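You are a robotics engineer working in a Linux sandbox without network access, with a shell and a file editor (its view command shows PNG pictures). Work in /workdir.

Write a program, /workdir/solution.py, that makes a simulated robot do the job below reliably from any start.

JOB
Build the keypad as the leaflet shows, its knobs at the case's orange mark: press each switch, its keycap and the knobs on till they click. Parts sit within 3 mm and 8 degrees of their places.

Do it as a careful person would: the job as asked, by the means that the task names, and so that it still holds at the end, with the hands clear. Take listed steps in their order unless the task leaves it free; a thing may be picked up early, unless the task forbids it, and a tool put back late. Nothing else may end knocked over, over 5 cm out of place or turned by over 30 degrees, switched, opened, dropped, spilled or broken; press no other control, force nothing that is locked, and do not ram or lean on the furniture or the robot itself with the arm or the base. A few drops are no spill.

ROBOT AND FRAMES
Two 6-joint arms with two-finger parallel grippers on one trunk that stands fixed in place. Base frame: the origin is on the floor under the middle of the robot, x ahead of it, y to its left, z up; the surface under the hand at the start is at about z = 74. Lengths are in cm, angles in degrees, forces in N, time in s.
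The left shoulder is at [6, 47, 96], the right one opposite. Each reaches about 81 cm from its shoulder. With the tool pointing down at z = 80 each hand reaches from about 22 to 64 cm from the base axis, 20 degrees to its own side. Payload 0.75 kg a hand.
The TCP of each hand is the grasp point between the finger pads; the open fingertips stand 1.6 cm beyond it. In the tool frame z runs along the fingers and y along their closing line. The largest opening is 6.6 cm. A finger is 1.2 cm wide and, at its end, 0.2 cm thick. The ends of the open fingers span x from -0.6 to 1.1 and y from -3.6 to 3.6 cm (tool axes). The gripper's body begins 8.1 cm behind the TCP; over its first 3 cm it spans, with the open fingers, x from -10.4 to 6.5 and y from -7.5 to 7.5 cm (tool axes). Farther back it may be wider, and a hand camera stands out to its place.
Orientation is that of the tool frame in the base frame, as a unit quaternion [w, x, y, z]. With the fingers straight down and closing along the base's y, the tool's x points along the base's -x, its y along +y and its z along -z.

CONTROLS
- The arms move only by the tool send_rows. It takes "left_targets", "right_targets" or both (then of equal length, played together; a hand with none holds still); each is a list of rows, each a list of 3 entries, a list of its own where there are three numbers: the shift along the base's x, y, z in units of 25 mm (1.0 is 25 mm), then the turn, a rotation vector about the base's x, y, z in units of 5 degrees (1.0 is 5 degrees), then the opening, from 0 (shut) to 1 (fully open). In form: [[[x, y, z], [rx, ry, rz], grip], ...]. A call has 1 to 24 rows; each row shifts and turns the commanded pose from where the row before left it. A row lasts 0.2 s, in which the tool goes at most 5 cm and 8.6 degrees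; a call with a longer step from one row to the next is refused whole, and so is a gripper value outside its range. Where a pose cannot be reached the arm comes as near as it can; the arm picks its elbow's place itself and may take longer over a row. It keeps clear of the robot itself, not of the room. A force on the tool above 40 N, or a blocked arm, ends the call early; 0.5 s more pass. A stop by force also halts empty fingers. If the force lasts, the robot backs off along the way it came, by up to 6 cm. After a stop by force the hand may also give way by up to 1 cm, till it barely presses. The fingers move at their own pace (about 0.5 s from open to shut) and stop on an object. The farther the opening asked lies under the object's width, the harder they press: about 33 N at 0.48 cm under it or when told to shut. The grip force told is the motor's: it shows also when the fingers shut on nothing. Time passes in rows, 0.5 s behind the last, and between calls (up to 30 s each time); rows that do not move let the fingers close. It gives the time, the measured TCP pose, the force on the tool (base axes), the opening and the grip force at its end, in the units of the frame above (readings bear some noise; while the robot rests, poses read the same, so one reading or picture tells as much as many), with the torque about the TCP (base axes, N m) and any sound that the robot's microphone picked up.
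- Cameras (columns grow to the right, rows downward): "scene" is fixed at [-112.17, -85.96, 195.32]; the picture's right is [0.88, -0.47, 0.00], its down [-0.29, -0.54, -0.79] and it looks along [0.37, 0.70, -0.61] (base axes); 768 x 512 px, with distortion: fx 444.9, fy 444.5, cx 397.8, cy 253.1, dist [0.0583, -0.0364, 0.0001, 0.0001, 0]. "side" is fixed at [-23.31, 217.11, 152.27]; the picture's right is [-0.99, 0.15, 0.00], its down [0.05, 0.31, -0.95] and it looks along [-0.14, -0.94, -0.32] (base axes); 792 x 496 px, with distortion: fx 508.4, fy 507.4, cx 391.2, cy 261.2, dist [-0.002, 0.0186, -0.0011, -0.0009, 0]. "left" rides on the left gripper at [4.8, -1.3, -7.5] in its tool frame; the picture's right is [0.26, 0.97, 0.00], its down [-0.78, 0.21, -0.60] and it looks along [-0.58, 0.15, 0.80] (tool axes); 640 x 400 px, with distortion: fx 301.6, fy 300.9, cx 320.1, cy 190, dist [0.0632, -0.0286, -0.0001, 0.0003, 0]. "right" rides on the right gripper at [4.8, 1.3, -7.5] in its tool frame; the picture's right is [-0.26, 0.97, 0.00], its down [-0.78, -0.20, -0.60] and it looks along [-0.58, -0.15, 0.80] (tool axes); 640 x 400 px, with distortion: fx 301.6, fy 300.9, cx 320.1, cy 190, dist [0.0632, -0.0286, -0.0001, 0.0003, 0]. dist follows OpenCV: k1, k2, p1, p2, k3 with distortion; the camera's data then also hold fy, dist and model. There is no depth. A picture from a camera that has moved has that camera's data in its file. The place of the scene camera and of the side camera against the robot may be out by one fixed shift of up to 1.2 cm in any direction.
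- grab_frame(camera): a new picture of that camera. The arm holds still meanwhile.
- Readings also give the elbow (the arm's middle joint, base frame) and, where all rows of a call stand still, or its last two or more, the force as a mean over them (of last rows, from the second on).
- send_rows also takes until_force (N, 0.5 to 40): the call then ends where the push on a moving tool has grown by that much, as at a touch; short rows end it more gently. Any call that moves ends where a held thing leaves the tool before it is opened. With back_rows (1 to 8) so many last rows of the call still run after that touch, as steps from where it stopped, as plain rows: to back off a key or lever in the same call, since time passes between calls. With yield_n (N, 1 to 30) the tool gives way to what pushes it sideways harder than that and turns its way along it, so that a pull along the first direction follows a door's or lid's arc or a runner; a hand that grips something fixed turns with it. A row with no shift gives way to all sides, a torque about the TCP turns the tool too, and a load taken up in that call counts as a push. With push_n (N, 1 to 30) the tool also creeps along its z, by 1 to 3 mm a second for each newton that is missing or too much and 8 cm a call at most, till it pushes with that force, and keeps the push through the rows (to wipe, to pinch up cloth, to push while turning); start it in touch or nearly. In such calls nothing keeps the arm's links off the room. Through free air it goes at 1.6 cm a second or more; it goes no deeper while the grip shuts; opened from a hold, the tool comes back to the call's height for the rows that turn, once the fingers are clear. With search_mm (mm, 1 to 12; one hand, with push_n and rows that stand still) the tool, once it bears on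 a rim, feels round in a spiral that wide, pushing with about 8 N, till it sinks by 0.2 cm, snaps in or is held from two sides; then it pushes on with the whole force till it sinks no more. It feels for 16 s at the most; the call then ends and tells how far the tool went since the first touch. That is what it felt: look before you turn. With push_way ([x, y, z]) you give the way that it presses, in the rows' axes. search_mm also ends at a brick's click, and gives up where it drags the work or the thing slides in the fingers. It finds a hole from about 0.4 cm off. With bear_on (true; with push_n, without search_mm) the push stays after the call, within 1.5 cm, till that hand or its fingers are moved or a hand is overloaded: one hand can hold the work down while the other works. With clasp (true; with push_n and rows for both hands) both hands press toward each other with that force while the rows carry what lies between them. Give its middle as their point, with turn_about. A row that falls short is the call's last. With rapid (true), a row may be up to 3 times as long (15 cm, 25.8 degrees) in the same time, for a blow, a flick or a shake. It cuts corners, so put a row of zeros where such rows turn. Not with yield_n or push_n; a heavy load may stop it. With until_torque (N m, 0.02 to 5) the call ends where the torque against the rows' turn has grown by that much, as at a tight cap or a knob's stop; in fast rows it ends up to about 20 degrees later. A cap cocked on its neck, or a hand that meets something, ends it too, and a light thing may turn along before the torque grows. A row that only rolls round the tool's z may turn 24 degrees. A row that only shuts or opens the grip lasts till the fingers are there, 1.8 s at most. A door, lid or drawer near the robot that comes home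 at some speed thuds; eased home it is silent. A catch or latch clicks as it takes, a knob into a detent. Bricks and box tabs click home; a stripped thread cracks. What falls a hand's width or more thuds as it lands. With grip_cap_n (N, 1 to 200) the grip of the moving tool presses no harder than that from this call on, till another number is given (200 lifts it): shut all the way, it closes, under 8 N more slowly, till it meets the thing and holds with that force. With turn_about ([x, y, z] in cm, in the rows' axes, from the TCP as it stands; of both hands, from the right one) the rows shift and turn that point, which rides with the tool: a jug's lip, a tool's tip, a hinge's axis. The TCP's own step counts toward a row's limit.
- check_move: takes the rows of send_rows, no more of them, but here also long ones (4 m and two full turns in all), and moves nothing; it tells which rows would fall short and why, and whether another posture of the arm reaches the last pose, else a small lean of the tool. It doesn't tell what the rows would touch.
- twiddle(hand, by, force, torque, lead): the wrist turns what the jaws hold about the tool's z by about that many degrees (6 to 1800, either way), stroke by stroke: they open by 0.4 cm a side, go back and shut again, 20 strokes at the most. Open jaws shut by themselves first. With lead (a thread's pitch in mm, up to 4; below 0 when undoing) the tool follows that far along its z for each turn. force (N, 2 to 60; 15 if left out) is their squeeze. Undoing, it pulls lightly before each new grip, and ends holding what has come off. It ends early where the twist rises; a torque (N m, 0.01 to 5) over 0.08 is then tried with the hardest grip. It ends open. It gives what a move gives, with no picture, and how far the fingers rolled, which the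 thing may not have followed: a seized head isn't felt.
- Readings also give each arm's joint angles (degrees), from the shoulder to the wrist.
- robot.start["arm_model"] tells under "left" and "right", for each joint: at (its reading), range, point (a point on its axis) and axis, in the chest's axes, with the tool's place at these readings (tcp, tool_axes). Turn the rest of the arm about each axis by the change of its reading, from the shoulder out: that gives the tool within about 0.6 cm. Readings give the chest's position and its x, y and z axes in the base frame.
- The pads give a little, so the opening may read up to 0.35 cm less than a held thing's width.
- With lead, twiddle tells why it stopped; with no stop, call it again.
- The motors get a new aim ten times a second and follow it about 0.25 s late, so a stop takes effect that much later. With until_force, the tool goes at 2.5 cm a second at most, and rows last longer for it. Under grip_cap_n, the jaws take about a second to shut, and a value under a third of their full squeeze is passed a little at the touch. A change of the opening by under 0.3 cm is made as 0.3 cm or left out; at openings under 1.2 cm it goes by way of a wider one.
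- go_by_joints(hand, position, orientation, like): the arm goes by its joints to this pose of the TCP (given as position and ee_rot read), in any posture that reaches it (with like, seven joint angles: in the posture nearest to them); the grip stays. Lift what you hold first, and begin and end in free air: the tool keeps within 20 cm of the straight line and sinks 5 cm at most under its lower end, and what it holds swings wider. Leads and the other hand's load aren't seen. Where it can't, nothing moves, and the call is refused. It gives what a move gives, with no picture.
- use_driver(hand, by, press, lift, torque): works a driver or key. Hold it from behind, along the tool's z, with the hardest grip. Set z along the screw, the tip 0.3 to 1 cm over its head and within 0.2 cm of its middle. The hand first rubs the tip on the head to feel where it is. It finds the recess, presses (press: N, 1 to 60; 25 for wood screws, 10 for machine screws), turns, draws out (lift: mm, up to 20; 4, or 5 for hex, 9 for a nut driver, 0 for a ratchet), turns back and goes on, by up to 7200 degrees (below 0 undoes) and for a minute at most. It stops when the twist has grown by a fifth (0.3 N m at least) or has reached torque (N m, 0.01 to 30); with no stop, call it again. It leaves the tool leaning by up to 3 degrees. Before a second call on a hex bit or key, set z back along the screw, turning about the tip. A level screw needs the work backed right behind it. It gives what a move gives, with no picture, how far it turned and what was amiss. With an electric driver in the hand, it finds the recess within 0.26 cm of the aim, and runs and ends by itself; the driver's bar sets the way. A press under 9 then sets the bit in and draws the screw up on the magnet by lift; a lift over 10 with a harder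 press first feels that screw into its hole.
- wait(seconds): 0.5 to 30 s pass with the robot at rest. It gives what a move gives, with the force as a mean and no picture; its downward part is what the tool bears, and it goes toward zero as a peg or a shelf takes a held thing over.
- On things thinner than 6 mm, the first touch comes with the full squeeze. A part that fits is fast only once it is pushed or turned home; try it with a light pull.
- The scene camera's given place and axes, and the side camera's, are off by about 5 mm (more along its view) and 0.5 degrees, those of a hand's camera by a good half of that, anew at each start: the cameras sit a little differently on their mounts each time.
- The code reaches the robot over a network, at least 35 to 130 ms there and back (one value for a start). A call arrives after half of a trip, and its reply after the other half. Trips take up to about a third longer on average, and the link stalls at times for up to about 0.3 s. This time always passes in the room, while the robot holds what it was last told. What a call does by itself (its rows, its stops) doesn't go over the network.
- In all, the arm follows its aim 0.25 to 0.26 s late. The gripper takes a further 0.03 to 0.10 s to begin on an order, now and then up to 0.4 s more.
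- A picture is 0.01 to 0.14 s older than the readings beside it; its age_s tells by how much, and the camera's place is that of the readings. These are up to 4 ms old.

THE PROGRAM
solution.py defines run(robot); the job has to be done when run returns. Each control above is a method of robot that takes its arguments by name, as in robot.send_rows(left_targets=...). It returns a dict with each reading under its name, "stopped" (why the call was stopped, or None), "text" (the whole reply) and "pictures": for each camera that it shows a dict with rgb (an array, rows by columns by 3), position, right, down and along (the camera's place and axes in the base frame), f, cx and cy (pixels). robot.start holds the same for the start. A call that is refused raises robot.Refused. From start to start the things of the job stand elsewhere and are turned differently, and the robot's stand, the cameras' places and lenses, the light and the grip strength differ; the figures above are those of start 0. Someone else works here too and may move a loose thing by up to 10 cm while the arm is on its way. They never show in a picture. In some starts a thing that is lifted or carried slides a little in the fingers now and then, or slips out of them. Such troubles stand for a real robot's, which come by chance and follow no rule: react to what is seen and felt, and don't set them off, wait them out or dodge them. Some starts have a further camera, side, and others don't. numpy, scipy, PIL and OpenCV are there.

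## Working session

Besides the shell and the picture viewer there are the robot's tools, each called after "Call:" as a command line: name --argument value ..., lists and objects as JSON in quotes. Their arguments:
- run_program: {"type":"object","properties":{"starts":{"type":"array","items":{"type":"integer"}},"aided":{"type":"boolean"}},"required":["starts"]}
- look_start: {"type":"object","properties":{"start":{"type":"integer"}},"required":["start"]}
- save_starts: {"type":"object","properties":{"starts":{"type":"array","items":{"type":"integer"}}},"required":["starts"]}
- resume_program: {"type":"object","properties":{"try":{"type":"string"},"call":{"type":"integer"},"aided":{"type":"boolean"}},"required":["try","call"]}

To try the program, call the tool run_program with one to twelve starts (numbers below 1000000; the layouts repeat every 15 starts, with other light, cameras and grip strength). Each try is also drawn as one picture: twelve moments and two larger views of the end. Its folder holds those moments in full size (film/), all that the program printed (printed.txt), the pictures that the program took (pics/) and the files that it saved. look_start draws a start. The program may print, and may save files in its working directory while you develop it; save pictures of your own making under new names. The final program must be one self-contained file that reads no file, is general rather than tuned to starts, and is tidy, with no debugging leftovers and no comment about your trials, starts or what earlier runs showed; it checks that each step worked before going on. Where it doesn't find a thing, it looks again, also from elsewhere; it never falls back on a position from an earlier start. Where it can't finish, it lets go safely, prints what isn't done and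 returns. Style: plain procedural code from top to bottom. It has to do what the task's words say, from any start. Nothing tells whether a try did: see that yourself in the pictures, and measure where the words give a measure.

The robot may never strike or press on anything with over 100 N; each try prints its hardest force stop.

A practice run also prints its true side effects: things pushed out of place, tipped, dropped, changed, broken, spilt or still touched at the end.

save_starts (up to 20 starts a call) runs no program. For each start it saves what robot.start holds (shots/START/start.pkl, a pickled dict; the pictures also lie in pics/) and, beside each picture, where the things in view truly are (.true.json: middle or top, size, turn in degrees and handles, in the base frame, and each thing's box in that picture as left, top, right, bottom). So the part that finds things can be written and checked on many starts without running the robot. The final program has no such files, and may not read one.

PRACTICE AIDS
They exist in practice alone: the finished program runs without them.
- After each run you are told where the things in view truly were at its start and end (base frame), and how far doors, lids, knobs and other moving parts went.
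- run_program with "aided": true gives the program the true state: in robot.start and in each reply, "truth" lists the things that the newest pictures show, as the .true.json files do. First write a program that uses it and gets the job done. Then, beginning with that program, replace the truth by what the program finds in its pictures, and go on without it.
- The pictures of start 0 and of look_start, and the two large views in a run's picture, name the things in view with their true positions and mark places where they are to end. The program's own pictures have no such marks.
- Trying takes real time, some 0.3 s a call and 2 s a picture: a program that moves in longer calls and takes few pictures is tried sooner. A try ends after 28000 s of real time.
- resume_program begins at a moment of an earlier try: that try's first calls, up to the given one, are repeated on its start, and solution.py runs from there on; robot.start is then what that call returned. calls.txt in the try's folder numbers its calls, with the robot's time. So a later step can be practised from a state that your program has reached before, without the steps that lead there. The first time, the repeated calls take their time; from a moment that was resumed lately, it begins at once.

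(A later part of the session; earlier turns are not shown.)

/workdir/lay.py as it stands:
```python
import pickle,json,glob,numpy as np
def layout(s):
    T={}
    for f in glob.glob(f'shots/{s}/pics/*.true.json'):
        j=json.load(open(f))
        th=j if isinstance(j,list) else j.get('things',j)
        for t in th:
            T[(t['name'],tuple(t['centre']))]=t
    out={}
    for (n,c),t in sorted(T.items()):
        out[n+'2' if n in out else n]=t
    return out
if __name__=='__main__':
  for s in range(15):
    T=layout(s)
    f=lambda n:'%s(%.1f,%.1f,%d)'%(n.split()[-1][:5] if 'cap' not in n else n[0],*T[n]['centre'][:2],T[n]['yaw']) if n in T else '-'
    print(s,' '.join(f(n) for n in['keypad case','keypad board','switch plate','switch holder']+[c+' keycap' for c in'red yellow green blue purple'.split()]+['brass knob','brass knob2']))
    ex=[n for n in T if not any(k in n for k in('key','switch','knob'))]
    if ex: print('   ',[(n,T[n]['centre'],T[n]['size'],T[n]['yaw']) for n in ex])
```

```bash
cd /workdir && cat p5.py p6.py dev.py
```

```text
# ---------------------------------------------------------------- planning grips
# A grip is the pose of the hand in the frame of the thing; the fingers close along the thing's y.

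WIDTHS = {"case": 6.2, "board": 4.0, "plate": 4.0, "switch": 1.5, "cap": 1.75, "knob": 1.98}
GRIP_HEIGHTS = {"case": 0.3, "board": 0.0, "plate": 0.0, "switch": 0.7, "cap": 0.25, "knob": 0.5}
BOARD_TOP = PAD_TOP + BOARD_THICK
SEAT_HEIGHTS = {"case": 0.0, "board": PAD_TOP, "plate": BOARD_TOP, "switch": BOARD_TOP, "cap": BOARD_TOP + 1.3, "knob": BOARD_TOP + 0.7}


def list_things():
    """The things of the job, in the leaflet's order."""
    entries = [(kind, kind, None, 0.0) for kind in ("case", "board", "plate")]
    entries += [(f"{colour} {kind}", kind, colour, x) for kind in ("switch", "cap") for colour, x in KEY_X.items()]
    entries += [(f"{which} knob", "knob", "yellow", x) for which, x in zip(("inner", "outer"), SHAFT_X)]
    THINGS.clear()
    for name, kind, colour, x in entries:
        THINGS[name] = {"name": name, "kind": kind, "colour": colour, "seat": frame([x, 0, SEAT_HEIGHTS[kind]]),
                        "pose": None, "built": False, "done": False}


def strain(margin):
    return np.where(margin > 0, 6 * np.exp(-np.maximum(margin, 0) / 2.5), np.inf)


def pick_options(hand, thing):
    """All grips, each with the best of the poses that the thing may be taken to have, and with its cost."""
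    kind = thing["kind"]
    ways = list(itertools.product((0, 180), range(-33, 46, 3)))
    grips = np.array([pointing_down([0, 0, GRIP_HEIGHTS[kind] + 0.5 * abs(np.sin(radians(lean)))], yaw, lean) for yaw, lean in ways])
    askew = {"switch": (0, 8, -8), "cap": (0, 12, -12, 24, -24), "knob": range(0, 90, 15)}.get(kind, (0,))
    turns = list(itertools.product(range(0, 360, 90) if kind in SMALL else (0,), askew))
    poses = np.array([thing["pose"] @ level([0, 0, 0], quarter + extra) for quarter, extra in turns])
    sides = np.array([[x, y * (WIDTHS[kind] / 2 + 0.8), 0] for x in (-0.7, 0.7) for y in (-1, 1)])
    room = np.array([room_at(apply(pose, sides), thing).min() for pose in poses])
    costs = 30 * np.maximum(0.8 - room, 0) + [0 if kind == "knob" else abs(extra) / 2 for _, extra in turns]
    costs = costs[:, None] + strain(np.minimum(*[leeway(hand, raised(poses[:, None] @ grips, up)) for up in (0, 10)]))
    return grips, poses[costs.argmin(0)], costs.min(0) + [(lean / 16) ** 2 for _, lean in ways]


def carry_costs(hand, options, targets, pressed=False):
    """For each target pose and each grip: the cost of bringing the thing there."""
    grips, _, costs = options
    table = np.full((len(targets), len(grips)), np.inf)
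    hands = targets[:, None] @ grips[np.isfinite(costs)]
    margins = [leeway(hand, raised(hands, up)) for up in (-5 if pressed else -1, 9)]
    table[:, np.isfinite(costs)] = strain(np.minimum(*margins))
    return table + costs


def plan_carry(thing, targets, pressed=False, extra=0.0):
    """The cheapest way to bring a thing to one of these poses: cost, hand, grip, the thing's pose and the target."""
    plans = []
    for hand in SIDE:
        grips, poses, _ = options = pick_options(hand, thing)
        costs = carry_costs(hand, options, targets, pressed) + np.reshape(extra, (-1, 1))
        target, grip = np.unravel_index(costs.argmin(), costs.shape)
        plans.append((costs.min(), hand, grips[grip], poses[grip], targets[target]))
    return min(plans, key=lambda plan: plan[0])


def slide_poses(start, shifts, turns, share):
    """Where a thing is after a share of each of these shifts (cm) and turns (degrees)."""
    poses = np.tile(start, (len(turns), 1, 1))
    poses[:, :3, :3] = Rotation.from_euler("z", share * turns[:, None], degrees=True).as_matrix() @ start[:3, :3]
    poses[:, :2, 3] += share * shifts
    return poses


def plan_case():
    """Chooses where to slide the case so that the hands can build well, along a way that is free.
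    Gives what that gains, and the hand, the grip, the shift and the turn."""
    case = THINGS["case"]
    start = level(case["pose"][:3, 3], yaw_of(case["pose"]))
    moves = np.array([[0, 0, 0]] + [[x - start[0, 3], y - start[1, 3], turn]
                                    for x in np.arange(27, 49, 1.5) for y in range(-8, 16, 2) for turn in range(-96, 97, 12)])
    rim = np.array([[x, y, 0, 1] for x in range(-10, 11, 2) for y in (-3.1, 3.1)] + [[x, 0, 0, 1] for x in (-10, 10)])
    rooms = []
    for share in np.linspace(0, 1, 13):
        points = np.einsum("nij,kj->nki", slide_poses(start, moves[:, :2], moves[:, 2], share), rim)[..., :3]
        rooms.append(np.minimum(room_at(points, case), points[..., 0] - 19.5).min(1))
    free = np.min(rooms, 0) >= min(1.2, rooms[0][0] - 0.2)
    moves, costs = moves[free], 4 * np.maximum(3.5 - rooms[-1][free], 0) ** 2
    halfway, places = (slide_poses(start, moves[:, :2], moves[:, 2], share) for share in (0.5, 1))
    for thing in THINGS.values():
        if thing is not case and thing["pose"] is not None and not thing["built"]:
            own = [carry_costs(hand, pick_options(hand, thing), places @ thing["seat"], thing["kind"] in SMALL).min(1)
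                   for hand in SIDE]
            costs += np.minimum(np.min(own, 0), 20) * (1 if thing["kind"] in SMALL else 3)
    plans = []
    for hand in SIDE:
        options = pick_options(hand, case)
        total = costs[:, None] + np.maximum(carry_costs(hand, options, halfway), carry_costs(hand, options, places))
        move, grip = np.unravel_index(total.argmin(), total.shape)
        plans.append((costs[0] - total.min(), hand, options[0][grip], moves[move, :2], moves[move, 2]))
    return max(plans, key=lambda plan: plan[0])


def plan_press(top):
    """The hand that presses best on this place, its pose in the place's frame, and the point of its tips that touches."""
    plans = []
    for hand, yaw, lean in itertools.product(SIDE, range(0, 360, 30), range(-24, 25, 6)):
        corner = np.array([0.4 * np.sign(lean), 0, 0])
        spot = pointing_down([0, 0, 0], yaw, lean) @ frame(-corner)
        way = inv(HANDS[hand]["aim"]) @ top @ spot
        margin = min(leeway(hand, pose) for pose in (raised(top @ spot, -5), above(hover(top @ spot))))
        cost = strain(margin) + (lean / 8) ** 2 + 0.02 * norm(way[:3, 3]) + 0.5 * norm(turn_of(way))
        plans.append((cost, hand, spot, corner))
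    return min(plans, key=lambda plan: plan[0])[1:]


# ---------------------------------------------------------------- picking and placing

# How far above its seat a part first meets what it goes into.
ENTRIES = {"board": 0.7, "plate": 0.55, "switch": 0.55, "cap": 0.4, "knob": 1.0}


def above(pose):
    return raised(pose, max(TRAVEL_HEIGHT - pose[2, 3], 3))


def hover(pose):
    """A pose over this one, from which the camera sees where the fingertips will be."""
    back = 5 * max(-pose[2, 0], 0) * pose[:3, 0] * [1, 1, 0] / pose[2, 2] ** 2
    return frame(back + [0, 0, 5]) @ pose


def look_from(hand, pose):
    if norm((hand_pose(hand) - pose)[:2, 3]) > 2 or norm(turn_of(inv(pose) @ hand_pose(hand))) > radians(10):
        take_turn(hand)
        travel(hand, above(pose))
    glide(hand, pose)
    return look(hand)


def confirm(view, thing):
    if not fit_thing([view], thing):
        thing["pose"] = None
        raise Trouble(f"the {thing['name']} isn't where it was")


def fit_held(view, thing):
    """Measures how a thing sits in the fingers."""
    state, hand_at = HANDS[view["hand"]], true_pose(view["hand"], view["joints"])
    contours, expected = contours_of(thing), hand_at @ inv(state["grip"])
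    pose, _ = search([view], contours, expected, [0.5, 0.1, 0.1, 0, 0, 0])
    doubt = [0.5, 0.05, 0.06, 1, 1, 1] if thing["kind"] in SMALL else [0.5, 0.1, 0.15, 2, 2, 1]
    pose, support = refine([view], contours, pose, expected, doubt)
    note("held", thing["name"], n=len(support), sup=support.mean(), d=np.r_[(inv(expected) @ pose)[:3, 3], degrees(turn_of(inv(expected) @ pose))], show=(view, contours, pose))
    state["grip"] = inv(pose) @ hand_at
    state["load"] = [apply(inv(state["grip"]), solid) for solid in SOLIDS[thing["kind"]]]
    blank_out(view, inv(state["camera"]), state["load"])


def pick(hand, thing, grip, taken_as):
    state, width = HANDS[hand], WIDTHS[thing["kind"]]
    spot = inv(thing["pose"]) @ taken_as @ grip
    state["opening"] = WIDEST
    confirm(look_from(hand, hover(thing["pose"] @ spot)), thing)
    state["opening"] = min(width + 1.0, WIDEST)
    goal = thing["pose"] @ spot
    glide(hand, raised(goal, 3.2))
    descend(hand, np.zeros(3), goal[:3, 3])
    set_fingers(hand, 0)
    note("grip", thing["name"], width=reading(hand, "gripper_width"), lean=degrees(np.arcsin(-grip[2, 0])))
    if abs(reading(hand, "gripper_width") - width + 0.1) > 0.35:
        let_go(hand)
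        raise Trouble(f"the fingers missed the {thing['name']}")
    state["grip"] = frame((grip @ inv(goal) @ hand_pose(hand) - grip)[:3, 3] * [1, 0, 1]) @ grip
    fit_held(look(hand), thing)


def let_go(hand):
    set_fingers(hand, reading(hand, "gripper_width") + 1.0)
    HANDS[hand].update(grip=None, load=[])
    rise(hand)
    set_fingers(hand, WIDEST)


def slide_case():
    """The case is too heavy to lift, so it is slid to where both hands reach it well."""
    case = THINGS["case"]
    for _ in range(3):
        gain, hand, grip, shift, turn = plan_case()
        note("slide", gain, hand, shift, turn)
        if gain < 8:
            return
        pick(hand, case, grip, case["pose"])
        poses = [slide_poses(case["pose"], shift, np.array([turn]), share)[0] @ HANDS[hand]["grip"]
                 for share in np.r_[0, eased(int(6 + max(1.5 * norm(shift), abs(turn) / 3)))]]
        joints = joints_for(hand, np.array(poses)) + radians(SLIDING_LEAD)
        play(hand, joint_path(hand, joints[0], 3) + [forward(hand, angles) for angles in joints])
        push(hand, read_joints(hand), -3)
        case["pose"] = hand_pose(hand) @ inv(HANDS[hand]["grip"])
        case["pose"] = level([*case["pose"][:2, 3], TABLE], yaw_of(case["pose"]))
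        let_go(hand)
        confirm(look(hand), case)


def lower(hand, target, entry):
    """Lowers what the hand holds to a target pose, till it rests. It is lined up by this height above it."""
    grip = HANDS[hand]["grip"]
    point, goal = inv(grip)[:3, 3], target[:3, 3]
    glide(hand, raised(target @ grip, 3.2 + entry))
    lead = descend(hand, point, goal + [0, 0, entry])
    heights = [hand_pose(hand)[2, 3]]
    while not ROBOT["sounds"] and (len(heights) < 3 or heights[-3] - heights[-1] > 0.1):
        miss = goal - apply(hand_pose(hand), point)
        if miss[2] > 0.1:
            break
        lead = steer(hand, np.r_[np.clip(miss[:2], -0.15, 0.15), -0.3], lead, True)
        heights.append(hand_pose(hand)[2, 3])
    note("sunk", len(heights), at=apply(inv(target) @ hand_pose(hand), point), f=reading(hand, "ft_force"))


def sits_home(view, thing):
    """Whether a view shows a part in its place on the keypad."""
    seat = THINGS["case"]["pose"] @ thing["seat"]
    around = [apply(inv(thing["seat"]) @ other["seat"], solid) for other in THINGS.values()
              if other["built"] and other["kind"] in SMALL and other["seat"][0, 3] != thing["seat"][0, 3] for solid in SOLIDS[other["kind"]]]
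    if thing["kind"] not in SMALL:
        around = [apply(inv(thing["seat"]), wall) for wall in WALLS]
    contours = [(tone, solid, others + around) for tone, solid, others in contours_of(thing)]
    pose, _ = search([view], contours, seat, [0.2, 0.2, 0, 0, 0, 8 * (thing["kind"] in ("switch", "cap"))])
    pose, support = refine([view], contours, pose, seat, [0.3, 0.3, 0.05, 0.3, 0.3, 8])
    off = inv(seat) @ pose
    note("home", thing["name"], n=len(support), sup=support.mean(), d=np.r_[off[:3, 3], degrees(turn_of(off))], show=(view, contours, pose))
    return len(support) > 15 and support.mean() > 0.72 and norm(off[:3, 3]) < 0.25


def fit_in(hand, thing):
    state, case = HANDS[hand], THINGS["case"]
    spot = thing["seat"] @ state["grip"]
    # The board and the plate hide the case below them, so it is looked at from aside.
    asides = [(0, 0)] if thing["kind"] in SMALL else [(-8, 9), (-8, -9), (1, 5), (1, -5)]
    poses = [hover(case["pose"] @ frame(np.sign(np.diag(spot)[:3]) * [x, y * SIDE[hand], 0]) @ spot) for x, y in asides]
    view = look_from(hand, max(poses, key=lambda pose: min(leeway(hand, above(pose)), 2)))
    fit_held(view, thing)
    confirm(view, case)
    if thing["kind"] not in SMALL:
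        rise(hand)
        travel(hand, above(case["pose"] @ thing["seat"] @ state["grip"]))
    ROBOT["sounds"].clear()
    lower(hand, case["pose"] @ thing["seat"], ENTRIES[thing["kind"]])
    thing["built"] = True
    let_go(hand)
    view = look_from(hand, hover(case["pose"] @ spot))
    confirm(view, case)
    note("truth", thing["name"])
    if not sits_home(view, thing):
        raise Trouble(f"the {thing['name']} didn't go in")


def press(thing):
    """Presses a part home with the shut fingertips."""
    case = THINGS["case"]
    top = thing["seat"] @ frame([0, 0, 0.1 + max(solid[:, 2].max() for solid in SOLIDS[thing["kind"]])])
    hand, spot, corner = plan_press(case["pose"] @ top)
    HANDS[hand]["opening"] = WIDEST
    confirm(look_from(hand, hover(case["pose"] @ top @ spot)), case)
    HANDS[hand]["opening"] = 0
    glide(hand, raised(case["pose"] @ top @ spot, 3.2))
    descend(hand, corner, (case["pose"] @ top)[:3, 3], (2.0, 1.2, 0.65, 0.35, 0.1, -0.15, -0.3))
    joints = read_joints(hand)
    log = []
    for force in range(3, 25, 2):
        push(hand, joints, force, 3)
        log.append(reading(hand, "ft_force")[2])
        if ROBOT["sounds"][-1:] == ["snap"] or norm(reading(hand, "ft_force")) > 31:
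            break
    note("pressed", thing["name"], ROBOT["sounds"][:], fz=np.round(log).astype(int), f=reading(hand, "ft_force"), at=apply(inv(case["pose"] @ top) @ hand_pose(hand), corner))
    push(hand, joints, 0)
    rise(hand)
    set_fingers(hand, WIDEST)
    view = look(hand)
    confirm(view, case)
    sits_home(view, thing)
    note("truth", thing["name"])


def run(robot):
    ROBOT.update(robot=robot, reply=robot.start, sounds=[])
    for hand in SIDE:
        HANDS[hand] = {"aim": read_pose(hand), "opening": WIDEST, "grip": None, "load": [],
                       "offsets": np.zeros(6), "shift": np.zeros(3), "base": np.zeros(3)}
        fit_camera(hand, robot.start["pictures"][hand])
    for hand in SIDE:
        take_command(hand)
    list_things()
    find_missing(survey())
    note("found", [name for name, thing in THINGS.items() if thing["pose"] is None])
    case = THINGS["case"]
    slide_case()
    for thing in list(THINGS.values())[1:]:
        note("begin", thing["name"])
        _, hand, grip, taken_as, _ = plan_carry(thing, (case["pose"] @ thing["seat"])[None])
        pick(hand, thing, grip, taken_as)
        rise(hand)
        fit_in(hand, thing)
        if thing["kind"] in SMALL and ROBOT["sounds"][-1:] != ["snap"]:
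            press(thing)




import pickle, time, copy, sys
np.set_printoptions(precision=2,suppress=True,linewidth=200)
LOG=[]; NOTES=[]
def sound(): return ROBOT['reply'].get('heard') or ''
def note(*a,**k):
    if 'show' in k:
        v,c,p=k['show']; S=inv(eye_of(v))@p; k['show']=(v['lens'],project(v,apply(S,contour_points(v,S,c)[0])))
    NOTES.append(dict(a=a,k=k,n=len(LOG),t=ROBOT['reply'].get('time_s'),state=copy.deepcopy((HANDS,THINGS))))
class Spy:
    def __init__(s,r): s.r=r; s.start=r.start; s.Refused=r.Refused
    def __getattr__(s,name):
        def f(**kw):
            r=getattr(s.r,name)(**kw); g=sys._getframe(1); tag=[]
            while g and len(tag)<7: tag.append(g.f_code.co_name); g=g.f_back
            LOG.append(dict(name=name,kw=kw,r=r,tag=tag,cmd={h:HANDS[h]['aim'].copy() for h in HANDS}))
            if r.get('heard') or r.get('stopped'): note('EVENT',tag[1],r.get('heard'),r.get('stopped'))
            return r
        return f
_run=run
def run(robot):
    try: _run(Spy(robot))
    except Trouble as t: note('TROUBLE',str(t)); print('TROUBLE',t)
    finally: pickle.dump(dict(log=LOG,start=robot.start,notes=NOTES),open('log.pkl','wb'))
```

```bash
cd /workdir && cat exp.py exprun.py; echo ------; cat nt.py sh.py ed.py off.py mkr.py t11.py ds.py; ls runs; du -sh runs; df -h . | tail -1; nproc
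```

```text
GAPS=(2.0,1.2,.65,.3,0,-.3)
def plain(h,goal,gain=.7,slant=0,still=0,n=6,gaps=GAPS):
    out=level([0,0,0],bearing(h,goal))[:3,0]; last=3.2
    for gap in gaps:
        at=hand_pose(h)[:3,3]; miss=goal+[0,0,gap]-at
        track=goal-out*slant*(at[2]-goal[2])-at
        shift=np.r_[gain*track[:2],min(miss[2],0)]-out*slant*min(miss[2],0); s=HANDS[h]['aim']
        play(h,[frame(shift*x)@s for x in np.r_[eased(n),np.ones(still)]]); yield gap
def old(h,goal):
    lead=SINKING_LEAD[1]
    for gap in GAPS:
        lead=steer(h,goal+[0,0,gap]-hand_pose(h)[:3,3],lead,gap<.2); yield gap
V={'old':(old,{}),'plain':(plain,{}),'still':(plain,dict(still=10,n=3)),'out':(plain,dict(slant=.15)),'in':(plain,dict(slant=-.15)),'low':(plain,dict(gain=.35))}
def main():
    h='right'; rng=np.random.default_rng(int(abs(reading(h,'position')[0])*100))
    for k in range(14):
        while True:
            p=np.array([*(shoulder(h)[:2]+rng.uniform(50,68)*np.array([1,-.05])),76.8]); lean=rng.choice([0,-12,-25]); P=pointing_down(p,rng.uniform(110,150),lean)
            if min(leeway(h,P),leeway(h,raised(P,9)))>1 and degrees(inverse(h,P)[2])<62: break
        for name,(f,kw) in V.items():
            out=level([0,0,0],bearing(h,p))[:3,0]
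            rise(h); travel(h,above(P)); glide(h,raised(P,5)); glide(h,frame(-out*3.2*kw.get('slant',0))@raised(P,3.2))
            note('d',name,e=[level([0,0,0],-bearing(h,p))[:3,:3]@(hand_pose(h)[:3,3]-p-[0,0,gap]) for gap in f(h,p,**kw)],q=degrees(read_joints(h)))


def run(robot):
    ROBOT.update(robot=robot, reply=robot.start,sounds=[])
    for hand in SIDE:
        HANDS[hand] = {"aim": read_pose(hand), "opening": WIDEST, "grip": None, "load": [],"offsets": np.zeros(6), "shift": np.zeros(3), "base": np.zeros(3)}
        take_command(hand)
    main()
------
# python nt.py RUN [regex] [from] [to] : print notes
import sys,re,numpy as np,lg
np.set_printoptions(precision=2,suppress=True,linewidth=200)
def fm(v):
    if isinstance(v,(float,np.floating)): return '%.2f'%v
    if isinstance(v,(list,tuple,np.ndarray)): return '['+' '.join(fm(x) for x in v)+']'
    return str(v)
TN=lambda n:{'case':'keypad case','board':'keypad board','plate':'switch plate'}.get(n) or ('brass knob' if 'knob' in n else n.replace(' switch',' key switch').replace(' cap',' keycap'))
def rel(d,n,name):
    c=None;ts=[]
    for e in d['log'][:n]:
        tr=e['r'].get('truth') or []
        c=next((t for t in tr if t['name']=='keypad case'),c); ts=[t for t in tr if t['name']==TN(name)] or ts
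    if not c: return ''
    o='case '+fm(c['centre'][:2])+' %d '%c['yaw']
    for t in ts:
        z=(complex(*t['centre'][:2])-complex(*c['centre'][:2]))*np.exp(-1j*np.radians(c['yaw'])); o+=fm([z.real,z.imag,*t['foot_top_z']])+' yaw %d tilt %d '%((t['yaw']-c['yaw']+180)%360-180,t['tilt'])
    return o
def line(d,i):
    x=d['notes'][i]; s='#%d c%d '%(i,x['n'])+' '.join(map(fm,x['a']))+' '+' '.join(k+'='+fm(v) for k,v in x['k'].items() if k!='show' and fm(v))
    return s+(rel(d,x['n'],x['a'][1]) if x['a'][0]=='truth' else '')
if __name__=='__main__':
    d,P=lg.load(sys.argv[1]); A=sys.argv[2:]+[None]*3
    for i in range(len(d['notes']))[int(A[1] or 0):int(A[2]) if A[2] else None]:
        s=line(d,i)
        if re.search(A[0] or '',s): print(s)
# python sh.py RUN "[note ids]" box cols : overlays
import sys,lg,cv2
from dv import zoom,tile
d,P=lg.load(sys.argv[1]); box=eval(sys.argv[3]) if len(sys.argv)>3 else (0,0,640,400); cols=int(sys.argv[4]) if len(sys.argv)>4 else 3; ims=[]
W=int(sys.argv[5]) if len(sys.argv)>5 else 1400
for i in eval(sys.argv[2]):
    x=d['notes'][int(i)]
    if i!=int(i): pic,u=[p for p in P if p['i']>=x['n']][0]['pic'],[]
    else: pic,u=x['k'].get('show') or ([p for p in P if p['i']<x['n']][-1]['pic'],[])
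    im=zoom(pic['rgb'],box,W/cols/(box[2]-box[0]),pts=[(u,(0,255,0))] if len(u) else [],gamma=.75,ticks=False); cv2.putText(im,'%g '%i+' '.join(map(str,x['a'][:2])),(4,16),0,.5,(0,255,255)); ims.append(im)
tile(ims,cols)
def rep(f,*pairs):
    s=open('/workdir/'+f).read()
    for a,b in zip(pairs[::2],pairs[1::2]):
        assert s.count(a)>=1,(f,a); s=s.replace(a,b)
    open('/workdir/'+f,'w').write(s)
def fn(f,name,new):
    import re
    s=open('/workdir/'+f).read(); a=s.index('def '+name+'('); m=re.search(r'\n\n\n',s[a:]); b=a+m.end() if m else len(s)
    open('/workdir/'+f,'w').write(s[:a]+(new.strip('\n')+('\n\n\n' if m else '\n') if new else '')+s[b:])
# offline harness
import sys,glob,pickle,time
src=''.join(open(f).read() for f in sorted(glob.glob('/workdir/p[0-9].py')))
exec(compile(src,'/workdir/all.py','exec')); open('/workdir/all.py','w').write(src)
import lg
def note(*a,**k): pass
from dv import zoom,tile
np.set_printoptions(precision=2,suppress=True,linewidth=200)
def begin(start):
    ROBOT.update(reply=start); out=[]
    for h in SIDE:
        HANDS[h]=dict(aim=read_pose(h),opening=6.6,offsets=np.zeros(6),shift=np.zeros(3),base=np.zeros(3),load=[]); out.append(fit_camera(h,start['pictures'][h]))
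    return out
def mkview(p):
    ROBOT['reply']=p['r']; v=view_from(p['h'],p['pic']); v['truth']=p['truth']; return v
def vec(T): return np.r_[T[:3,3],degrees(turn_of(T))]
def over(view,items,at=None,rad=2,size=370,gamma=.7,text=''):
    E=inv(eye_of(view)); pts=[(project(view,apply(E@T,contour_points(view,E@T,c)[0])),(0,255,0) if k%2==0 else (255,0,255)) for k,(c,T) in enumerate(items)]
    if at is None: b=(0,0,640,400)
    else: X=apply(E,[at]); u=np.clip(project(view,X)[0],0,[640,400]); r=min(300,300*rad/max(X[0,2],1)); b=(u[0]-r,u[1]-r,u[0]+r,u[1]+r)
    im=zoom(view['lens']['rgb'],b,size/(b[2]-b[0]),pts=pts,gamma=gamma,ticks=False); cv2.putText(im,text,(3,14),0,.45,(0,255,255)); return im
def truths(V):
    T={}
    for v in V:
        for t in v['truth'] or []:
            n=t['name']; T[n+str(t['centre']) if 'knob' in n else n]=t
    return T
def marks(T):
    M=[]
    for n,t in T.items():
        if 'keycap' in n or 'key switch' in n: M.append((n.split()[0],'cap' if 'cap' in n else 'switch',np.array(t['centre'])))
        if 'knob' in n: M.append(('yellow','knob',np.array(t['centre'])))
        if n=='keypad board': M+=[(c,'square',apply(level(t['centre'],t['yaw']),[-7.4+2.2*i,0,-.7])) for i,c in enumerate(COLOURS)]
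    return M
def survey_of(run):
    d,P=lg.load(run); begin(d['start']); V=[mkview(p) for p in P]; S=[s for v in V for s in spots_in(v)]; calibrate(S); return V,S,truths(V)
def truecal(S,T,verbose=True,sag=False):
    M=marks(T); obs={h:[] for h in SIDE}
    for m in landmarks_from(S,1.5):
        e,k,X=min((norm(m['position']-X),k,tuple(X)) for c,k,X in M if c==m['colour'])
        if e<2.5 and k!='knob':
            for s in m['spots']: obs[s['view']['hand']].append((s,np.r_[X[:2],SPOT_HEIGHTS[k]]))
    db=np.r_[radians([3]*6+[.3]*3),.2,.2,.2,1,1,1,.01,.01]
    for h in SIDE:
        st=HANDS[h]; sp=[o[0] for o in obs[h]]; X=np.array([o[1] for o in obs[h]])
        def f(v):
            p=v*db; st.update(offsets=p[:6],camera=frame(turn=p[6:9])@st['mount'],shift=p[9:12]); o,w=sight_lines(sp); return np.r_[np.cross(apply(frame(p[12:15],[*p[15:],0]),X-shoulder(h))+shoulder(h)-o,w).ravel()/.05,v]
        s=least_squares(f,np.zeros(17),loss='soft_l1'); r=f(s.x)
        if verbose: print('  true',h,degrees(st['offsets']),st['shift'],degrees(s.x*db)[6:9],'base',(s.x*db)[12:15],degrees(s.x*db)[15:],'res',np.percentile(norm(r[:-17].reshape(-1,3),axis=1)*.05,[50,90]),len(sp))
def things_true(S,T):
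    "truth things moved into the calibrated frame"
    M=marks(T); A=[];B=[]
    for m in landmarks_from(S,.8):
        e,k,X=min((norm(m['position']-X),k,tuple(X)) for c,k,X in M if c==m['colour'])
        if e<2 and len(m['spots'])>2 and k!='knob': A.append(X[:2]); B.append(m['position'][:2])
    A=np.array(A)@[1,1j];B=np.array(B)@[1,1j]; r=np.vdot(A-A.mean(),B-B.mean()); r/=abs(r); t=B.mean()-r*A.mean(); G=level([t.real,t.imag,0],degrees(np.angle(r))); out=[]
    for n,t in T.items():
        for key,kind,z in(('keycap','cap',74),('key switch','switch',HOLDER_TOP),('knob','knob',74),('keypad case','case',74),('keypad board','board',75.8),('switch plate','plate',75.8),('switch holder','holder',74)):
            if key in n: out.append(dict(kind=kind,colour=n.split()[0],pose=G@level([*t['centre'][:2],z],t['yaw'])))
    return out,G
def cached(run):
    import os
    f=f'/tmp/cal_{run}.pkl'; d,P=lg.load(run); begin(d['start']); V=[mkview(p) for p in P]; S=[s for v in V for s in spots_in(v)]
    if os.path.exists(f): HANDS.update(pickle.load(open(f,'rb')))
    else: calibrate(S); pickle.dump(HANDS,open(f,'wb'))
    return V,S,truths(V)
RUNS=('015_start0','015_start1','015_start3','015_start22')
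# python mkr.py RUN CALL : solution.py that restores the state and runs exp.main
import sys,lg,pickle,glob
d,P=lg.load(sys.argv[1]); n=int(sys.argv[2]); H,T=[x for x in d['notes'] if x['n']<=n][-1]['state']
for h in H:
    H[h]['aim']=d['log'][n-1]['cmd'][h]
    for e in d['log'][:n]:
        if h+'_targets' in e['kw']: H[h]['opening']=e['kw'][h+'_targets'][-1][2]*6.6
src=''.join(open(f).read() for f in sorted(glob.glob('p[0-9].py')))+'\n'+open('exp.py').read()+f'''
def run(robot):
    H,T=pickle.loads({pickle.dumps((H,T))!r})
    list_things(); HANDS.update(H); ROBOT.update(robot=robot,reply=robot.wait(seconds=.5))
    for k in THINGS: THINGS[k].update({{a:b for a,b in T[k].items() if a!='seat'}})
    note('resumed'); main()
'''+open('dev.py').read()
open('solution.py','w').write(src)
import off
from off import *
import json
def lean_of(g): return degrees(np.arcsin(-g[2,0]))
def setup(i):
    list_things(); TT={}
    for f in glob.glob(f'shots/{i}/pics/*.true.json'):
        for t in json.load(open(f))['things']: TT[t['name']+(str(t['centre']) if 'knob' in t['name'] else '')]=t
    kn=['inner knob','outer knob']; H=TT.get('switch holder')
    for k,c in enumerate(('yellow','blue','purple','red','green')):
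        t=TT.get(c+' key switch')
        if t: H=dict(centre=apply(level(t['centre'],t['yaw']),[-3.6*(k-2),0,0]),yaw=t['yaw'])
    H=H or dict(centre=[60,-20],yaw=-90)
    for k,c in enumerate(('yellow','blue','purple','red','green')): THINGS[c+' switch']['pose']=level([*H['centre'][:2],74.9],H['yaw'])@frame([3.6*(k-2),0,0])
    for n,t in TT.items():
        m={'keypad case':'case','keypad board':'board','switch plate':'plate'}.get(n) or (n.replace('keycap','cap') if 'keycap' in n else kn.pop() if 'brass knob' in n else None)
        if m: THINGS[m]['pose']=level([*t['centre'][:2],t['foot_top_z'][0]],t['yaw'])
if __name__=='__main__':
  begin(pickle.load(open('shots/0/start.pkl','rb')))
  for i in range(15):
    setup(i); t=time.time(); o=f'{i} '
    for k in range(3):
        c,h,g,sh,tu=plan_case(); T=THINGS['case']['pose']
        if c<8: break
        T=THINGS['case']['pose']=slide_poses(T,sh,np.array([tu]),1)[0]; o+=f'{c:.0f} {h[0]}{lean_of(g):.0f} {T[:2,3]} {yaw_of(T):.0f} {time.time()-t:.0f}s |'
    for th in list(THINGS.values())[1:]:
        if th['pose'] is None: o+=' -'; continue
        c,h,g,p,_=plan_carry(th,(T@th['seat'])[None],th['kind'] in SMALL); a=yaw_of(inv(th['pose'])@p); o+=f' {h[0]}{lean_of(g):.0f}'+(f'({c:.0f})' if c>5 else '')+('*' if th['kind']=='switch' and 45<abs(a)<135 else '')
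    print(o)
import sys,glob,pickle,numpy as np
np.set_printoptions(precision=2,suppress=True,linewidth=200); M=[]
for r in sys.argv[1:]:
  for f in sorted(glob.glob(f'runs/{r}*/log.pkl')):
    d=pickle.load(open(f,'rb')); M+=[x['k']['miss'] for x in d['notes'] if x['a'][0]=='descend' and 'press' not in d['log'][x['n']-1]['tag']]
M=np.array(M); print(len(M),'lateral',np.percentile(np.hypot(M[:,0],M[:,1]),[50,75,90,97,100]),'z',np.percentile(M[:,2],[0,5,25,50,75,95,100]))
002_start0
003_start0
005_start0
006_start3
007_start3
008_start22
009_start0
009_start22
010_start1
010_start22
011_start22
012_start22
013_start22
014_start22
015_start0
015_start1
015_start22
015_start3
016_start14
017_start14
018_start14
019_start14
020_start14
021_start0
021_start2
021_start4
022_start2
022_start4
023_start2
023_start4
024_start4
025_start4
026_start4
027_start4
028_start2
028_start4
029_start2
029_start4
1.3G	runs
/dev/vda        252G  2.7G   79G   4% /
2
```

```bash
cd /workdir && python lay.py | head -80; ls runs/028*; python nt.py 028_start4 '.' 2>&1 | head -150
```

```text
0 case(50.3,6.7,-123) board(42.5,31.4,-112) plate(50.0,28.4,-112) holde(60.7,-16.4,-95) r(47.4,-10.3,129) y(51.5,-11.9,167) g(53.9,-6.8,-24) b(54.4,-22.9,54) p(45.8,-17.0,-3) knob(34.7,-15.3,-86) knob2(36.2,-21.8,-85)
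1 case(55.5,2.9,-140) board(56.4,24.7,-84) plate(64.3,25.5,-84) holde(57.9,-26.8,-102) r(57.8,-12.5,160) y(45.5,-19.6,-68) g(52.5,-10.1,-111) - p(42.7,-25.4,-96) knob(30.7,-15.4,-44) knob2(47.1,-26.3,28)
    [('plate rest', [60.4, 25.1, 74.9], [14.0, 11.0, 1.8], -84.0)]
2 case(45.5,9.4,164) board(39.2,29.9,-117) plate(46.3,26.3,-117) - r(46.4,-10.8,117) y(40.6,-14.3,93) g(55.0,-1.7,137) b(53.4,-34.9,6) p(52.7,-18.2,-65) knob(29.5,-14.1,138) knob2(47.4,-5.9,-122)
    [('plate rest', [42.8, 28.1, 74.9], [14.0, 11.0, 1.8], -117.0)]
3 case(50.0,12.3,-28) board(36.4,30.2,-56) plate(43.0,34.8,-56) holde(60.4,-17.2,-93) r(47.4,-9.7,98) y(44.8,-21.3,103) g(58.2,0.3,110) b(47.1,-16.8,-82) p(39.8,-19.3,-73) knob(38.9,-4.3,-19) knob2(47.2,-4.1,-9)
    [('plate rest', [39.7, 32.5, 74.9], [14.0, 11.0, 1.8], -56.0)]
4 case(53.2,1.1,-19) board(48.3,23.0,-123) plate(55.0,18.7,-123) holde(61.3,-27.0,-117) r(48.5,-16.0,-86) y(35.3,-28.2,108) g(48.0,-9.1,176) b(41.8,-38.0,-159) p(43.2,-31.1,-116) knob(41.7,-26.6,-143) knob2(48.4,-22.3,-107)
5 case(52.5,3.6,-15) board(50.5,28.1,-72) plate(58.1,30.5,-72) holde(60.7,-21.3,-102) r(44.2,-6.0,3) y(43.1,-21.8,-59) - b(49.4,-29.5,-40) p(51.9,-21.4,123) knob(39.8,-15.7,132) knob2(53.7,-15.4,-92)
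    [('plate rest', [54.3, 29.3, 74.9], [14.0, 11.0, 1.8], -72.0)]
6 case(46.5,6.2,-163) board(56.0,30.6,-78) plate(63.8,32.3,-78) holde(64.0,-14.4,-81) r(37.6,-2.6,-147) y(58.4,-22.3,-105) g(42.8,-5.6,73) b(47.4,-34.5,-75) p(46.9,-11.0,8) knob(55.9,-6.7,-114) -
    [('plate rest', [59.9, 31.4, 74.9], [14.0, 11.0, 1.8], -78.0)]
7 case(51.0,18.0,89) board(46.5,42.3,-97) plate(54.4,41.4,-97) holde(58.5,1.4,-96) r(45.1,-2.9,-95) y(36.6,-9.8,-40) g(40.6,4.8,72) b(53.4,-15.4,144) p(40.9,-6.4,-128) knob(31.3,-3.7,-163) knob2(43.6,-10.5,12)
8 case(51.7,8.7,-57) board(43.8,34.1,-65) plate(51.0,37.5,-65) holde(59.5,-12.8,-81) r(33.4,1.8,9) y(35.8,-15.0,-97) g(49.7,-5.5,-121) b(62.0,-26.8,-165) p(51.5,-22.7,-97) knob(28.5,-16.9,129) knob2(40.7,-8.8,-166)
9 case(52.0,4.7,-131) board(41.8,28.7,-93) plate(49.8,28.3,-93) holde(59.5,-21.5,-90) r(37.6,-12.3,46) y(49.2,-22.4,158) g(53.2,-12.6,-9) b(43.8,-32.1,-107) p(46.7,-7.9,-127) knob(35.5,-2.7,-130) knob2(42.5,-12.2,-166)
10 case(46.3,3.5,147) board(52.1,31.6,-104) plate(59.9,29.7,-104) holde(62.4,-20.3,-89) r(56.6,-14.4,-65) y(49.5,-18.8,-26) g(47.2,-12.7,-138) b(45.5,-31.8,161) p(51.1,-24.9,70) knob(44.9,-22.1,122) knob2(56.9,-8.2,-128)
11 case(52.7,14.5,165) board(40.2,35.2,-96) plate(48.2,34.3,-96) holde(60.0,-18.8,-86) r(37.5,-6.9,-173) y(46.9,-19.7,107) g(55.1,5.8,128) b(61.9,-31.8,113) p(51.9,-5.2,107) knob(40.2,1.7,-9) knob2(41.2,-14.3,-11)
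12 case(43.1,-1.0,-7) board(51.2,21.1,-100) plate(59.0,19.8,-100) holde(63.0,-20.6,-97) r(44.8,-25.1,114) y(55.5,-21.1,42) g(57.1,-8.1,-134) b(56.3,-28.2,95) p(54.6,-14.2,3) knob(39.3,-22.6,84) knob2(46.5,-18.8,-127)
13 case(48.1,13.2,-157) board(52.1,35.1,-83) plate(60.1,36.0,-83) holde(63.1,-19.8,-80) r(46.5,-14.9,-161) y(51.8,-22.6,94) g(57.1,1.1,81) - p(56.5,-21.1,-105) knob(36.1,-16.6,66) knob2(40.1,-3.2,64)
    [('plate rest', [56.1, 35.6, 74.9], [14.0, 11.0, 1.8], -83.0)]
14 case(50.3,6.9,-4) board(49.5,37.2,-101) plate(57.4,35.6,-101) holde(58.1,-19.9,-80) r(43.3,-2.7,-167) y(43.8,-24.5,1) g(52.7,-3.8,38) b(62.2,-35.4,27) p(50.2,-18.7,77) knob(40.9,-9.1,175) knob2(49.5,-13.9,172)
runs/028_start2:
calls.txt
film
film.png
log.pkl
pics
printed.txt
solution.py

runs/028_start4:
calls.txt
film
film.png
log.pkl
pics
printed.txt
solution.py
#0 c88 fit red switch True n=168 sup=0.99 moved=[0.03 -0.01 0.00] yaw=-27.68
#1 c88 fit yellow switch True n=237 sup=0.99 moved=[0.04 -0.02 0.00] yaw=-27.28
#2 c88 fit green switch True n=253 sup=0.98 moved=[0.01 -0.01 -0.00] yaw=-27.33
#3 c88 fit blue switch True n=239 sup=0.97 moved=[0.04 -0.00 0.00] yaw=-27.27
#4 c88 fit purple switch True n=76 sup=0.92 moved=[0.08 -0.04 -0.00] yaw=-32.00
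#5 c88 fit red cap True n=223 sup=1.00 moved=[-0.00 0.02 0.00] yaw=2.79
#6 c88 fit yellow cap True n=223 sup=1.00 moved=[-0.01 -0.01 -0.00] yaw=17.32
#7 c88 fit green cap True n=222 sup=1.00 moved=[0.02 -0.01 0.00] yaw=-5.11
#8 c88 fit blue cap True n=224 sup=1.00 moved=[-0.03 -0.01 -0.00] yaw=19.24
#9 c88 fit purple cap True n=230 sup=0.91 moved=[0.01 0.02 -0.00] yaw=-26.79
#10 c88 fit inner knob True n=288 sup=1.00 moved=[-0.06 -0.00 -0.00] yaw=-0.01
#11 c88 fit outer knob True n=288 sup=0.96 moved=[-0.02 0.00 0.00] yaw=-0.01
#12 c88 ends plate scores=[0.44 0.99] top=0.47
#13 c88 fit plate True n=1794 sup=0.94 moved=[-0.08 -0.01 -0.01] yaw=-0.35
#14 c88 ends case scores=[0.00 0.32] top=0.20
#15 c88 fit case True n=1071 sup=0.90 moved=[0.08 -0.11 0.02] yaw=-2.19
#16 c88 found [] 
#17 c88 slide 294.98 left [-20.60 -0.42] -12.00 
#18 c93 fit case True n=196 sup=1.00 moved=[-0.05 0.04 0.07] yaw=0.27
#19 c100 descend left miss=[0.07 -0.11 0.24] lead=-0.68
#20 c101 grip case width=6.17 lean=27.00
#21 c103 held case n=221 sup=0.85 d=[0.05 -0.00 -0.05 -0.50 -0.35 0.15]
#22 c111 fit case True n=159 sup=0.99 moved=[-0.01 0.01 0.07] yaw=0.18
#23 c111 slide 0.71 left [-0.63 -0.52] -12.00 
#24 c111 begin board 
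#25 c116 fit board True n=209 sup=0.99 moved=[-0.04 0.07 0.01] yaw=-0.65
#26 c123 descend left miss=[0.03 -0.02 0.10] lead=-0.29
#27 c124 grip board width=3.92 lean=0.00
#28 c126 held board n=223 sup=1.00 d=[-0.01 0.00 0.03 0.27 -0.14 -0.24]
#29 c132 held board n=223 sup=0.96 d=[-0.01 0.00 -0.00 0.25 -0.01 0.03]
#30 c132 fit case True n=65 sup=1.00 moved=[-0.02 -0.03 0.00] yaw=-0.14
#31 c141 descend left miss=[0.04 -0.03 -0.12] lead=-0.42
#32 c147 sunk 7 at=[0.07 -0.01 -0.07] f=[-8.30 12.70 9.10]
#33 c153 fit case True n=254 sup=0.99 moved=[0.05 -0.02 -0.01] yaw=0.08
#34 c153 truth board case [33.30 0.90] -30 [0.00 0.00 75.50 77.20] yaw 0 tilt 0 
#35 c153 home board n=178 sup=0.98 d=[0.00 -0.00 -0.01 -0.01 0.00 0.01]
#36 c153 begin plate 
#37 c158 fit plate True n=349 sup=1.00 moved=[-0.03 -0.02 0.02] yaw=0.07
#38 c165 descend left miss=[0.07 -0.03 0.24] lead=-0.49
#39 c166 grip plate width=3.95 lean=3.00
#40 c168 held plate n=351 sup=0.87 d=[0.02 -0.02 0.05 1.76 -0.29 0.15]
#41 c175 held plate n=351 sup=0.90 d=[0.02 -0.01 0.10 -1.20 0.03 -0.08]
#42 c175 fit case True n=255 sup=0.93 moved=[0.04 -0.00 -0.06] yaw=-0.18
#43 c184 descend left miss=[0.00 -0.06 0.10] lead=-0.29
#44 c186 sunk 3 at=[0.06 0.04 0.39] f=[1.70 1.20 10.90]
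#45 c192 fit case True n=419 sup=0.98 moved=[0.01 0.05 -0.00] yaw=-0.04
#46 c192 truth plate case [33.30 0.90] -30 [0.00 0.00 75.70 76.20] yaw 0 tilt 0 
#47 c192 home plate n=291 sup=0.99 d=[-0.01 -0.00 -0.03 0.02 -0.06 -0.01]
#48 c192 begin red switch 
#49 c199 fit red switch True n=89 sup=1.00 moved=[0.06 -0.06 0.00] yaw=0.05
#50 c206 descend right miss=[0.10 0.01 0.27] lead=-0.32
#51 c207 grip red switch width=1.45 lean=-6.00
#52 c209 held red switch n=54 sup=0.96 d=[0.08 -0.03 0.03 0.63 0.10 -0.20]
#53 c215 held red switch n=54 sup=0.89 d=[-0.00 -0.01 0.01 0.29 0.35 -0.06]
#54 c215 fit case True n=425 sup=0.95 moved=[0.03 -0.09 0.06] yaw=-0.08
#55 c222 descend right miss=[0.03 -0.03 0.31] lead=-0.44
#56 c224 sunk 3 at=[-0.03 0.03 0.23] f=[-4.10 -7.30 9.00]
#57 c230 fit case True n=549 sup=0.95 moved=[0.00 0.02 0.01] yaw=0.33
#58 c230 truth red switch case [33.30 0.90] -30 [-7.39 0.00 75.60 77.40] yaw 0 tilt 0 
#59 c230 home red switch n=89 sup=0.97 d=[0.06 0.00 0.00 -0.00 0.01 0.52]
#60 c233 fit case True n=527 sup=0.97 moved=[0.00 -0.01 -0.03] yaw=-0.07
#61 c241 descend right miss=[-0.05 -0.09 -0.13] lead=-0.35
#62 c244 EVENT push snap None 
#63 c244 pressed red switch [snap] fz=[9 14 17] f=[-7.00 -17.70 16.60] at=[-0.01 0.18 0.00]
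#64 c249 fit case True n=527 sup=0.95 moved=[0.02 0.04 0.00] yaw=-0.12
#65 c249 home red switch n=89 sup=1.00 d=[0.02 -0.03 -0.00 -0.00 0.03 -0.02]
#66 c249 truth red switch case [33.30 0.90] -30 [-7.39 0.00 75.50 77.30] yaw 0 tilt 0 
#67 c249 begin yellow switch 
#68 c254 fit yellow switch True n=82 sup=0.98 moved=[0.04 -0.07 0.00] yaw=-0.43
#69 c261 descend right miss=[0.19 0.07 0.35] lead=-0.49
#70 c262 grip yellow switch width=1.45 lean=-24.00
#71 c264 held yellow switch n=59 sup=0.66 d=[-0.05 -0.06 0.04 0.66 -0.15 0.21]
#72 c270 held yellow switch n=56 sup=0.82 d=[0.01 -0.03 0.01 0.47 -0.20 0.01]
#73 c270 fit case True n=388 sup=0.99 moved=[-0.03 0.02 0.04] yaw=0.00
#74 c277 descend right miss=[0.03 0.02 0.12] lead=-0.57
#75 c279 sunk 3 at=[-0.02 0.03 0.34] f=[-2.20 -3.00 6.10]
#76 c285 fit case True n=475 sup=0.99 moved=[-0.01 -0.03 -0.00] yaw=0.16
#77 c285 truth yellow switch case [33.30 1.00] -30 [-5.20 0.00 75.60 77.40] yaw -1 tilt 0 
#78 c285 home yellow switch n=82 sup=1.00 d=[0.04 -0.00 0.00 -0.00 0.01 -1.32]
#79 c290 fit case True n=417 sup=1.00 moved=[-0.05 0.06 0.07] yaw=-0.11
#80 c298 descend right miss=[-0.01 -0.02 0.01] lead=-0.48
#81 c301 EVENT push snap None 
#82 c301 pressed yellow switch [snap] fz=[10 14 18] f=[2.10 4.50 18.00] at=[-0.03 0.09 -0.13]
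#83 c306 fit case True n=420 sup=1.00 moved=[0.03 0.01 0.00] yaw=-0.06
#84 c306 home yellow switch n=89 sup=0.99 d=[0.07 -0.01 -0.00 0.00 0.02 -1.08]
#85 c306 truth yellow switch case [33.30 1.00] -30 [-5.20 0.00 75.50 77.30] yaw -1 tilt 0 
#86 c306 begin green switch 
#87 c311 fit green switch True n=89 sup=1.00 moved=[0.01 -0.05 0.00] yaw=-0.41
#88 c318 descend right miss=[-0.03 0.00 0.07] lead=-0.69
#89 c319 grip green switch width=1.45 lean=0.00
#90 c321 held green switch n=53 sup=0.96 d=[-0.02 0.00 0.00 0.09 0.01 -0.00]
#91 c327 held green switch n=53 sup=0.92 d=[0.00 -0.01 -0.01 0.10 0.16 0.02]
#92 c327 fit case True n=237 sup=0.95 moved=[-0.01 -0.01 -0.03] yaw=-0.06
#93 c334 descend right miss=[-0.01 -0.02 -0.11] lead=-0.60
#94 c338 sunk 5 at=[-0.01 0.05 0.13] f=[-1.30 -3.70 8.40]
#95 c344 fit case True n=355 sup=0.98 moved=[-0.06 -0.01 0.05] yaw=0.05
#96 c344 truth green switch case [33.30 1.00] -30 [-3.00 -0.00 75.60 77.40] yaw 0 tilt 0 
#97 c344 home green switch n=89 sup=1.00 d=[0.14 -0.00 -0.00 -0.01 0.03 -0.21]
#98 c347 fit case True n=353 sup=0.97 moved=[0.00 0.02 0.02] yaw=0.01
#99 c355 descend right miss=[0.04 0.01 0.04] lead=-0.42
#100 c357 EVENT push snap None 
#101 c357 pressed green switch [snap] fz=[10 13] f=[-10.30 -18.70 13.40] at=[-0.02 -0.11 -0.15]
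#102 c362 fit case True n=352 sup=0.98 moved=[0.04 0.02 -0.01] yaw=-0.04
#103 c362 home green switch n=89 sup=1.00 d=[0.08 -0.00 -0.00 -0.00 0.02 -0.43]
#104 c362 truth green switch case [33.30 1.00] -30 [-3.00 -0.00 75.50 77.30] yaw 0 tilt 0 
#105 c362 begin blue switch 
#106 c367 fit blue switch True n=82 sup=1.00 moved=[-0.04 -0.16 0.00] yaw=-1.34
#107 c374 descend right miss=[-0.03 -0.01 0.55] lead=-0.54
#108 c375 grip blue switch width=1.45 lean=-15.00
#109 c377 held blue switch n=51 sup=0.94 d=[0.00 -0.03 0.02 0.57 0.12 -0.25]
#110 c383 held blue switch n=52 sup=0.81 d=[-0.00 -0.01 0.00 0.23 -0.06 -0.13]
#111 c383 fit case True n=214 sup=0.92 moved=[-0.01 -0.03 0.00] yaw=0.09
#112 c390 descend right miss=[0.08 0.10 0.07] lead=-0.44
#113 c392 sunk 3 at=[-0.02 -0.10 0.43] f=[-15.80 -23.80 11.50]
#114 c398 fit case True n=298 sup=0.95 moved=[-0.00 0.02 0.04] yaw=-0.06
#115 c398 truth blue switch case [33.30 1.00] -30 [-0.81 -0.00 75.60 77.40] yaw -1 tilt 0 
#116 c398 home blue switch n=82 sup=1.00 d=[0.08 -0.02 -0.00 -0.00 0.00 -0.71]
#117 c403 fit case True n=286 sup=0.99 moved=[-0.01 0.02 -0.01] yaw=-0.07
#118 c411 descend right miss=[-0.01 -0.02 0.07] lead=-0.25
#119 c414 EVENT push snap None 
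#120 c414 pressed blue switch [snap] fz=[10 13 19] f=[-4.70 -9.60 18.60] at=[0.02 0.04 -0.18]
#121 c419 fit case True n=284 sup=0.98 moved=[-0.00 -0.03 0.00] yaw=0.00
#122 c419 home blue switch n=89 sup=1.00 d=[0.08 -0.00 -0.01 -0.00 0.02 -0.34]
#123 c419 truth blue switch case [33.30 1.00] -30 [-0.81 -0.00 75.50 77.30] yaw 0 tilt 0 
#124 c419 begin purple switch 
#125 c424 fit purple switch True n=89 sup=1.00 moved=[-0.10 -0.13 0.00] yaw=2.96
#126 c431 descend right miss=[-0.06 -0.02 0.01] lead=-0.75
#127 c432 grip purple switch width=1.43 lean=-9.00
#128 c434 held purple switch n=52 sup=0.92 d=[0.00 0.02 0.03 -0.42 -0.33 -0.05]
#129 c441 held purple switch n=53 sup=1.00 d=[-0.01 -0.01 0.01 -0.16 -0.32 -0.26]
#130 c441 fit case True n=174 sup=0.97 moved=[0.02 -0.02 -0.07] yaw=-0.03
#131 c448 descend right miss=[0.03 0.09 -0.02] lead=-0.42
#132 c452 sunk 5 at=[0.00 0.04 0.06] f=[-3.30 -7.60 7.10]
#133 c458 fit case True n=207 sup=0.94 moved=[0.07 -0.07 0.07] yaw=-0.00
#134 c458 truth purple switch case [33.30 1.00] -30 [1.39 -0.01 75.60 77.40] yaw -179 tilt 0 
#135 c458 home purple switch n=89 sup=0.97 d=[-0.03 0.02 -0.01 0.00 -0.00 0.45]
#136 c461 fit case True n=187 sup=0.99 moved=[-0.06 0.01 -0.05] yaw=0.04
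#137 c469 descend right miss=[-0.04 -0.11 0.02] lead=-0.49
#138 c476 EVENT push snap None 
#139 c476 pressed purple switch [snap] fz=[9 13 17 22 25 28 30] f=[1.50 3.90 30.10] at=[-0.04 0.24 -0.18]
#140 c481 fit case True n=178 sup=0.97 moved=[0.01 0.05 -0.00] yaw=0.05
#141 c481 home purple switch n=89 sup=0.98 d=[0.05 -0.00 -0.01 0.01 -0.01 0.22]
#142 c481 truth purple switch case [33.30 1.00] -30 [1.39 -0.01 75.50 77.30] yaw -179 tilt 0 
#143 c481 begin red cap 
#144 c486 fit red cap True n=77 sup=1.00 moved=[-0.03 -0.03 0.00] yaw=0.05
#145 c493 descend right miss=[0.00 0.01 -0.05] lead=-0.39
#146 c494 grip red cap width=1.73 lean=-6.00
#147 c496 held red cap n=39 sup=0.97 d=[-0.16 -0.01 0.04 0.09 0.30 0.00]
#148 c503 held red cap n=42 sup=0.81 d=[0.01 -0.01 0.01 0.25 0.10 -0.13]
#149 c503 fit case True n=262 sup=0.94 moved=[0.06 -0.00 -0.07] yaw=-0.09
```

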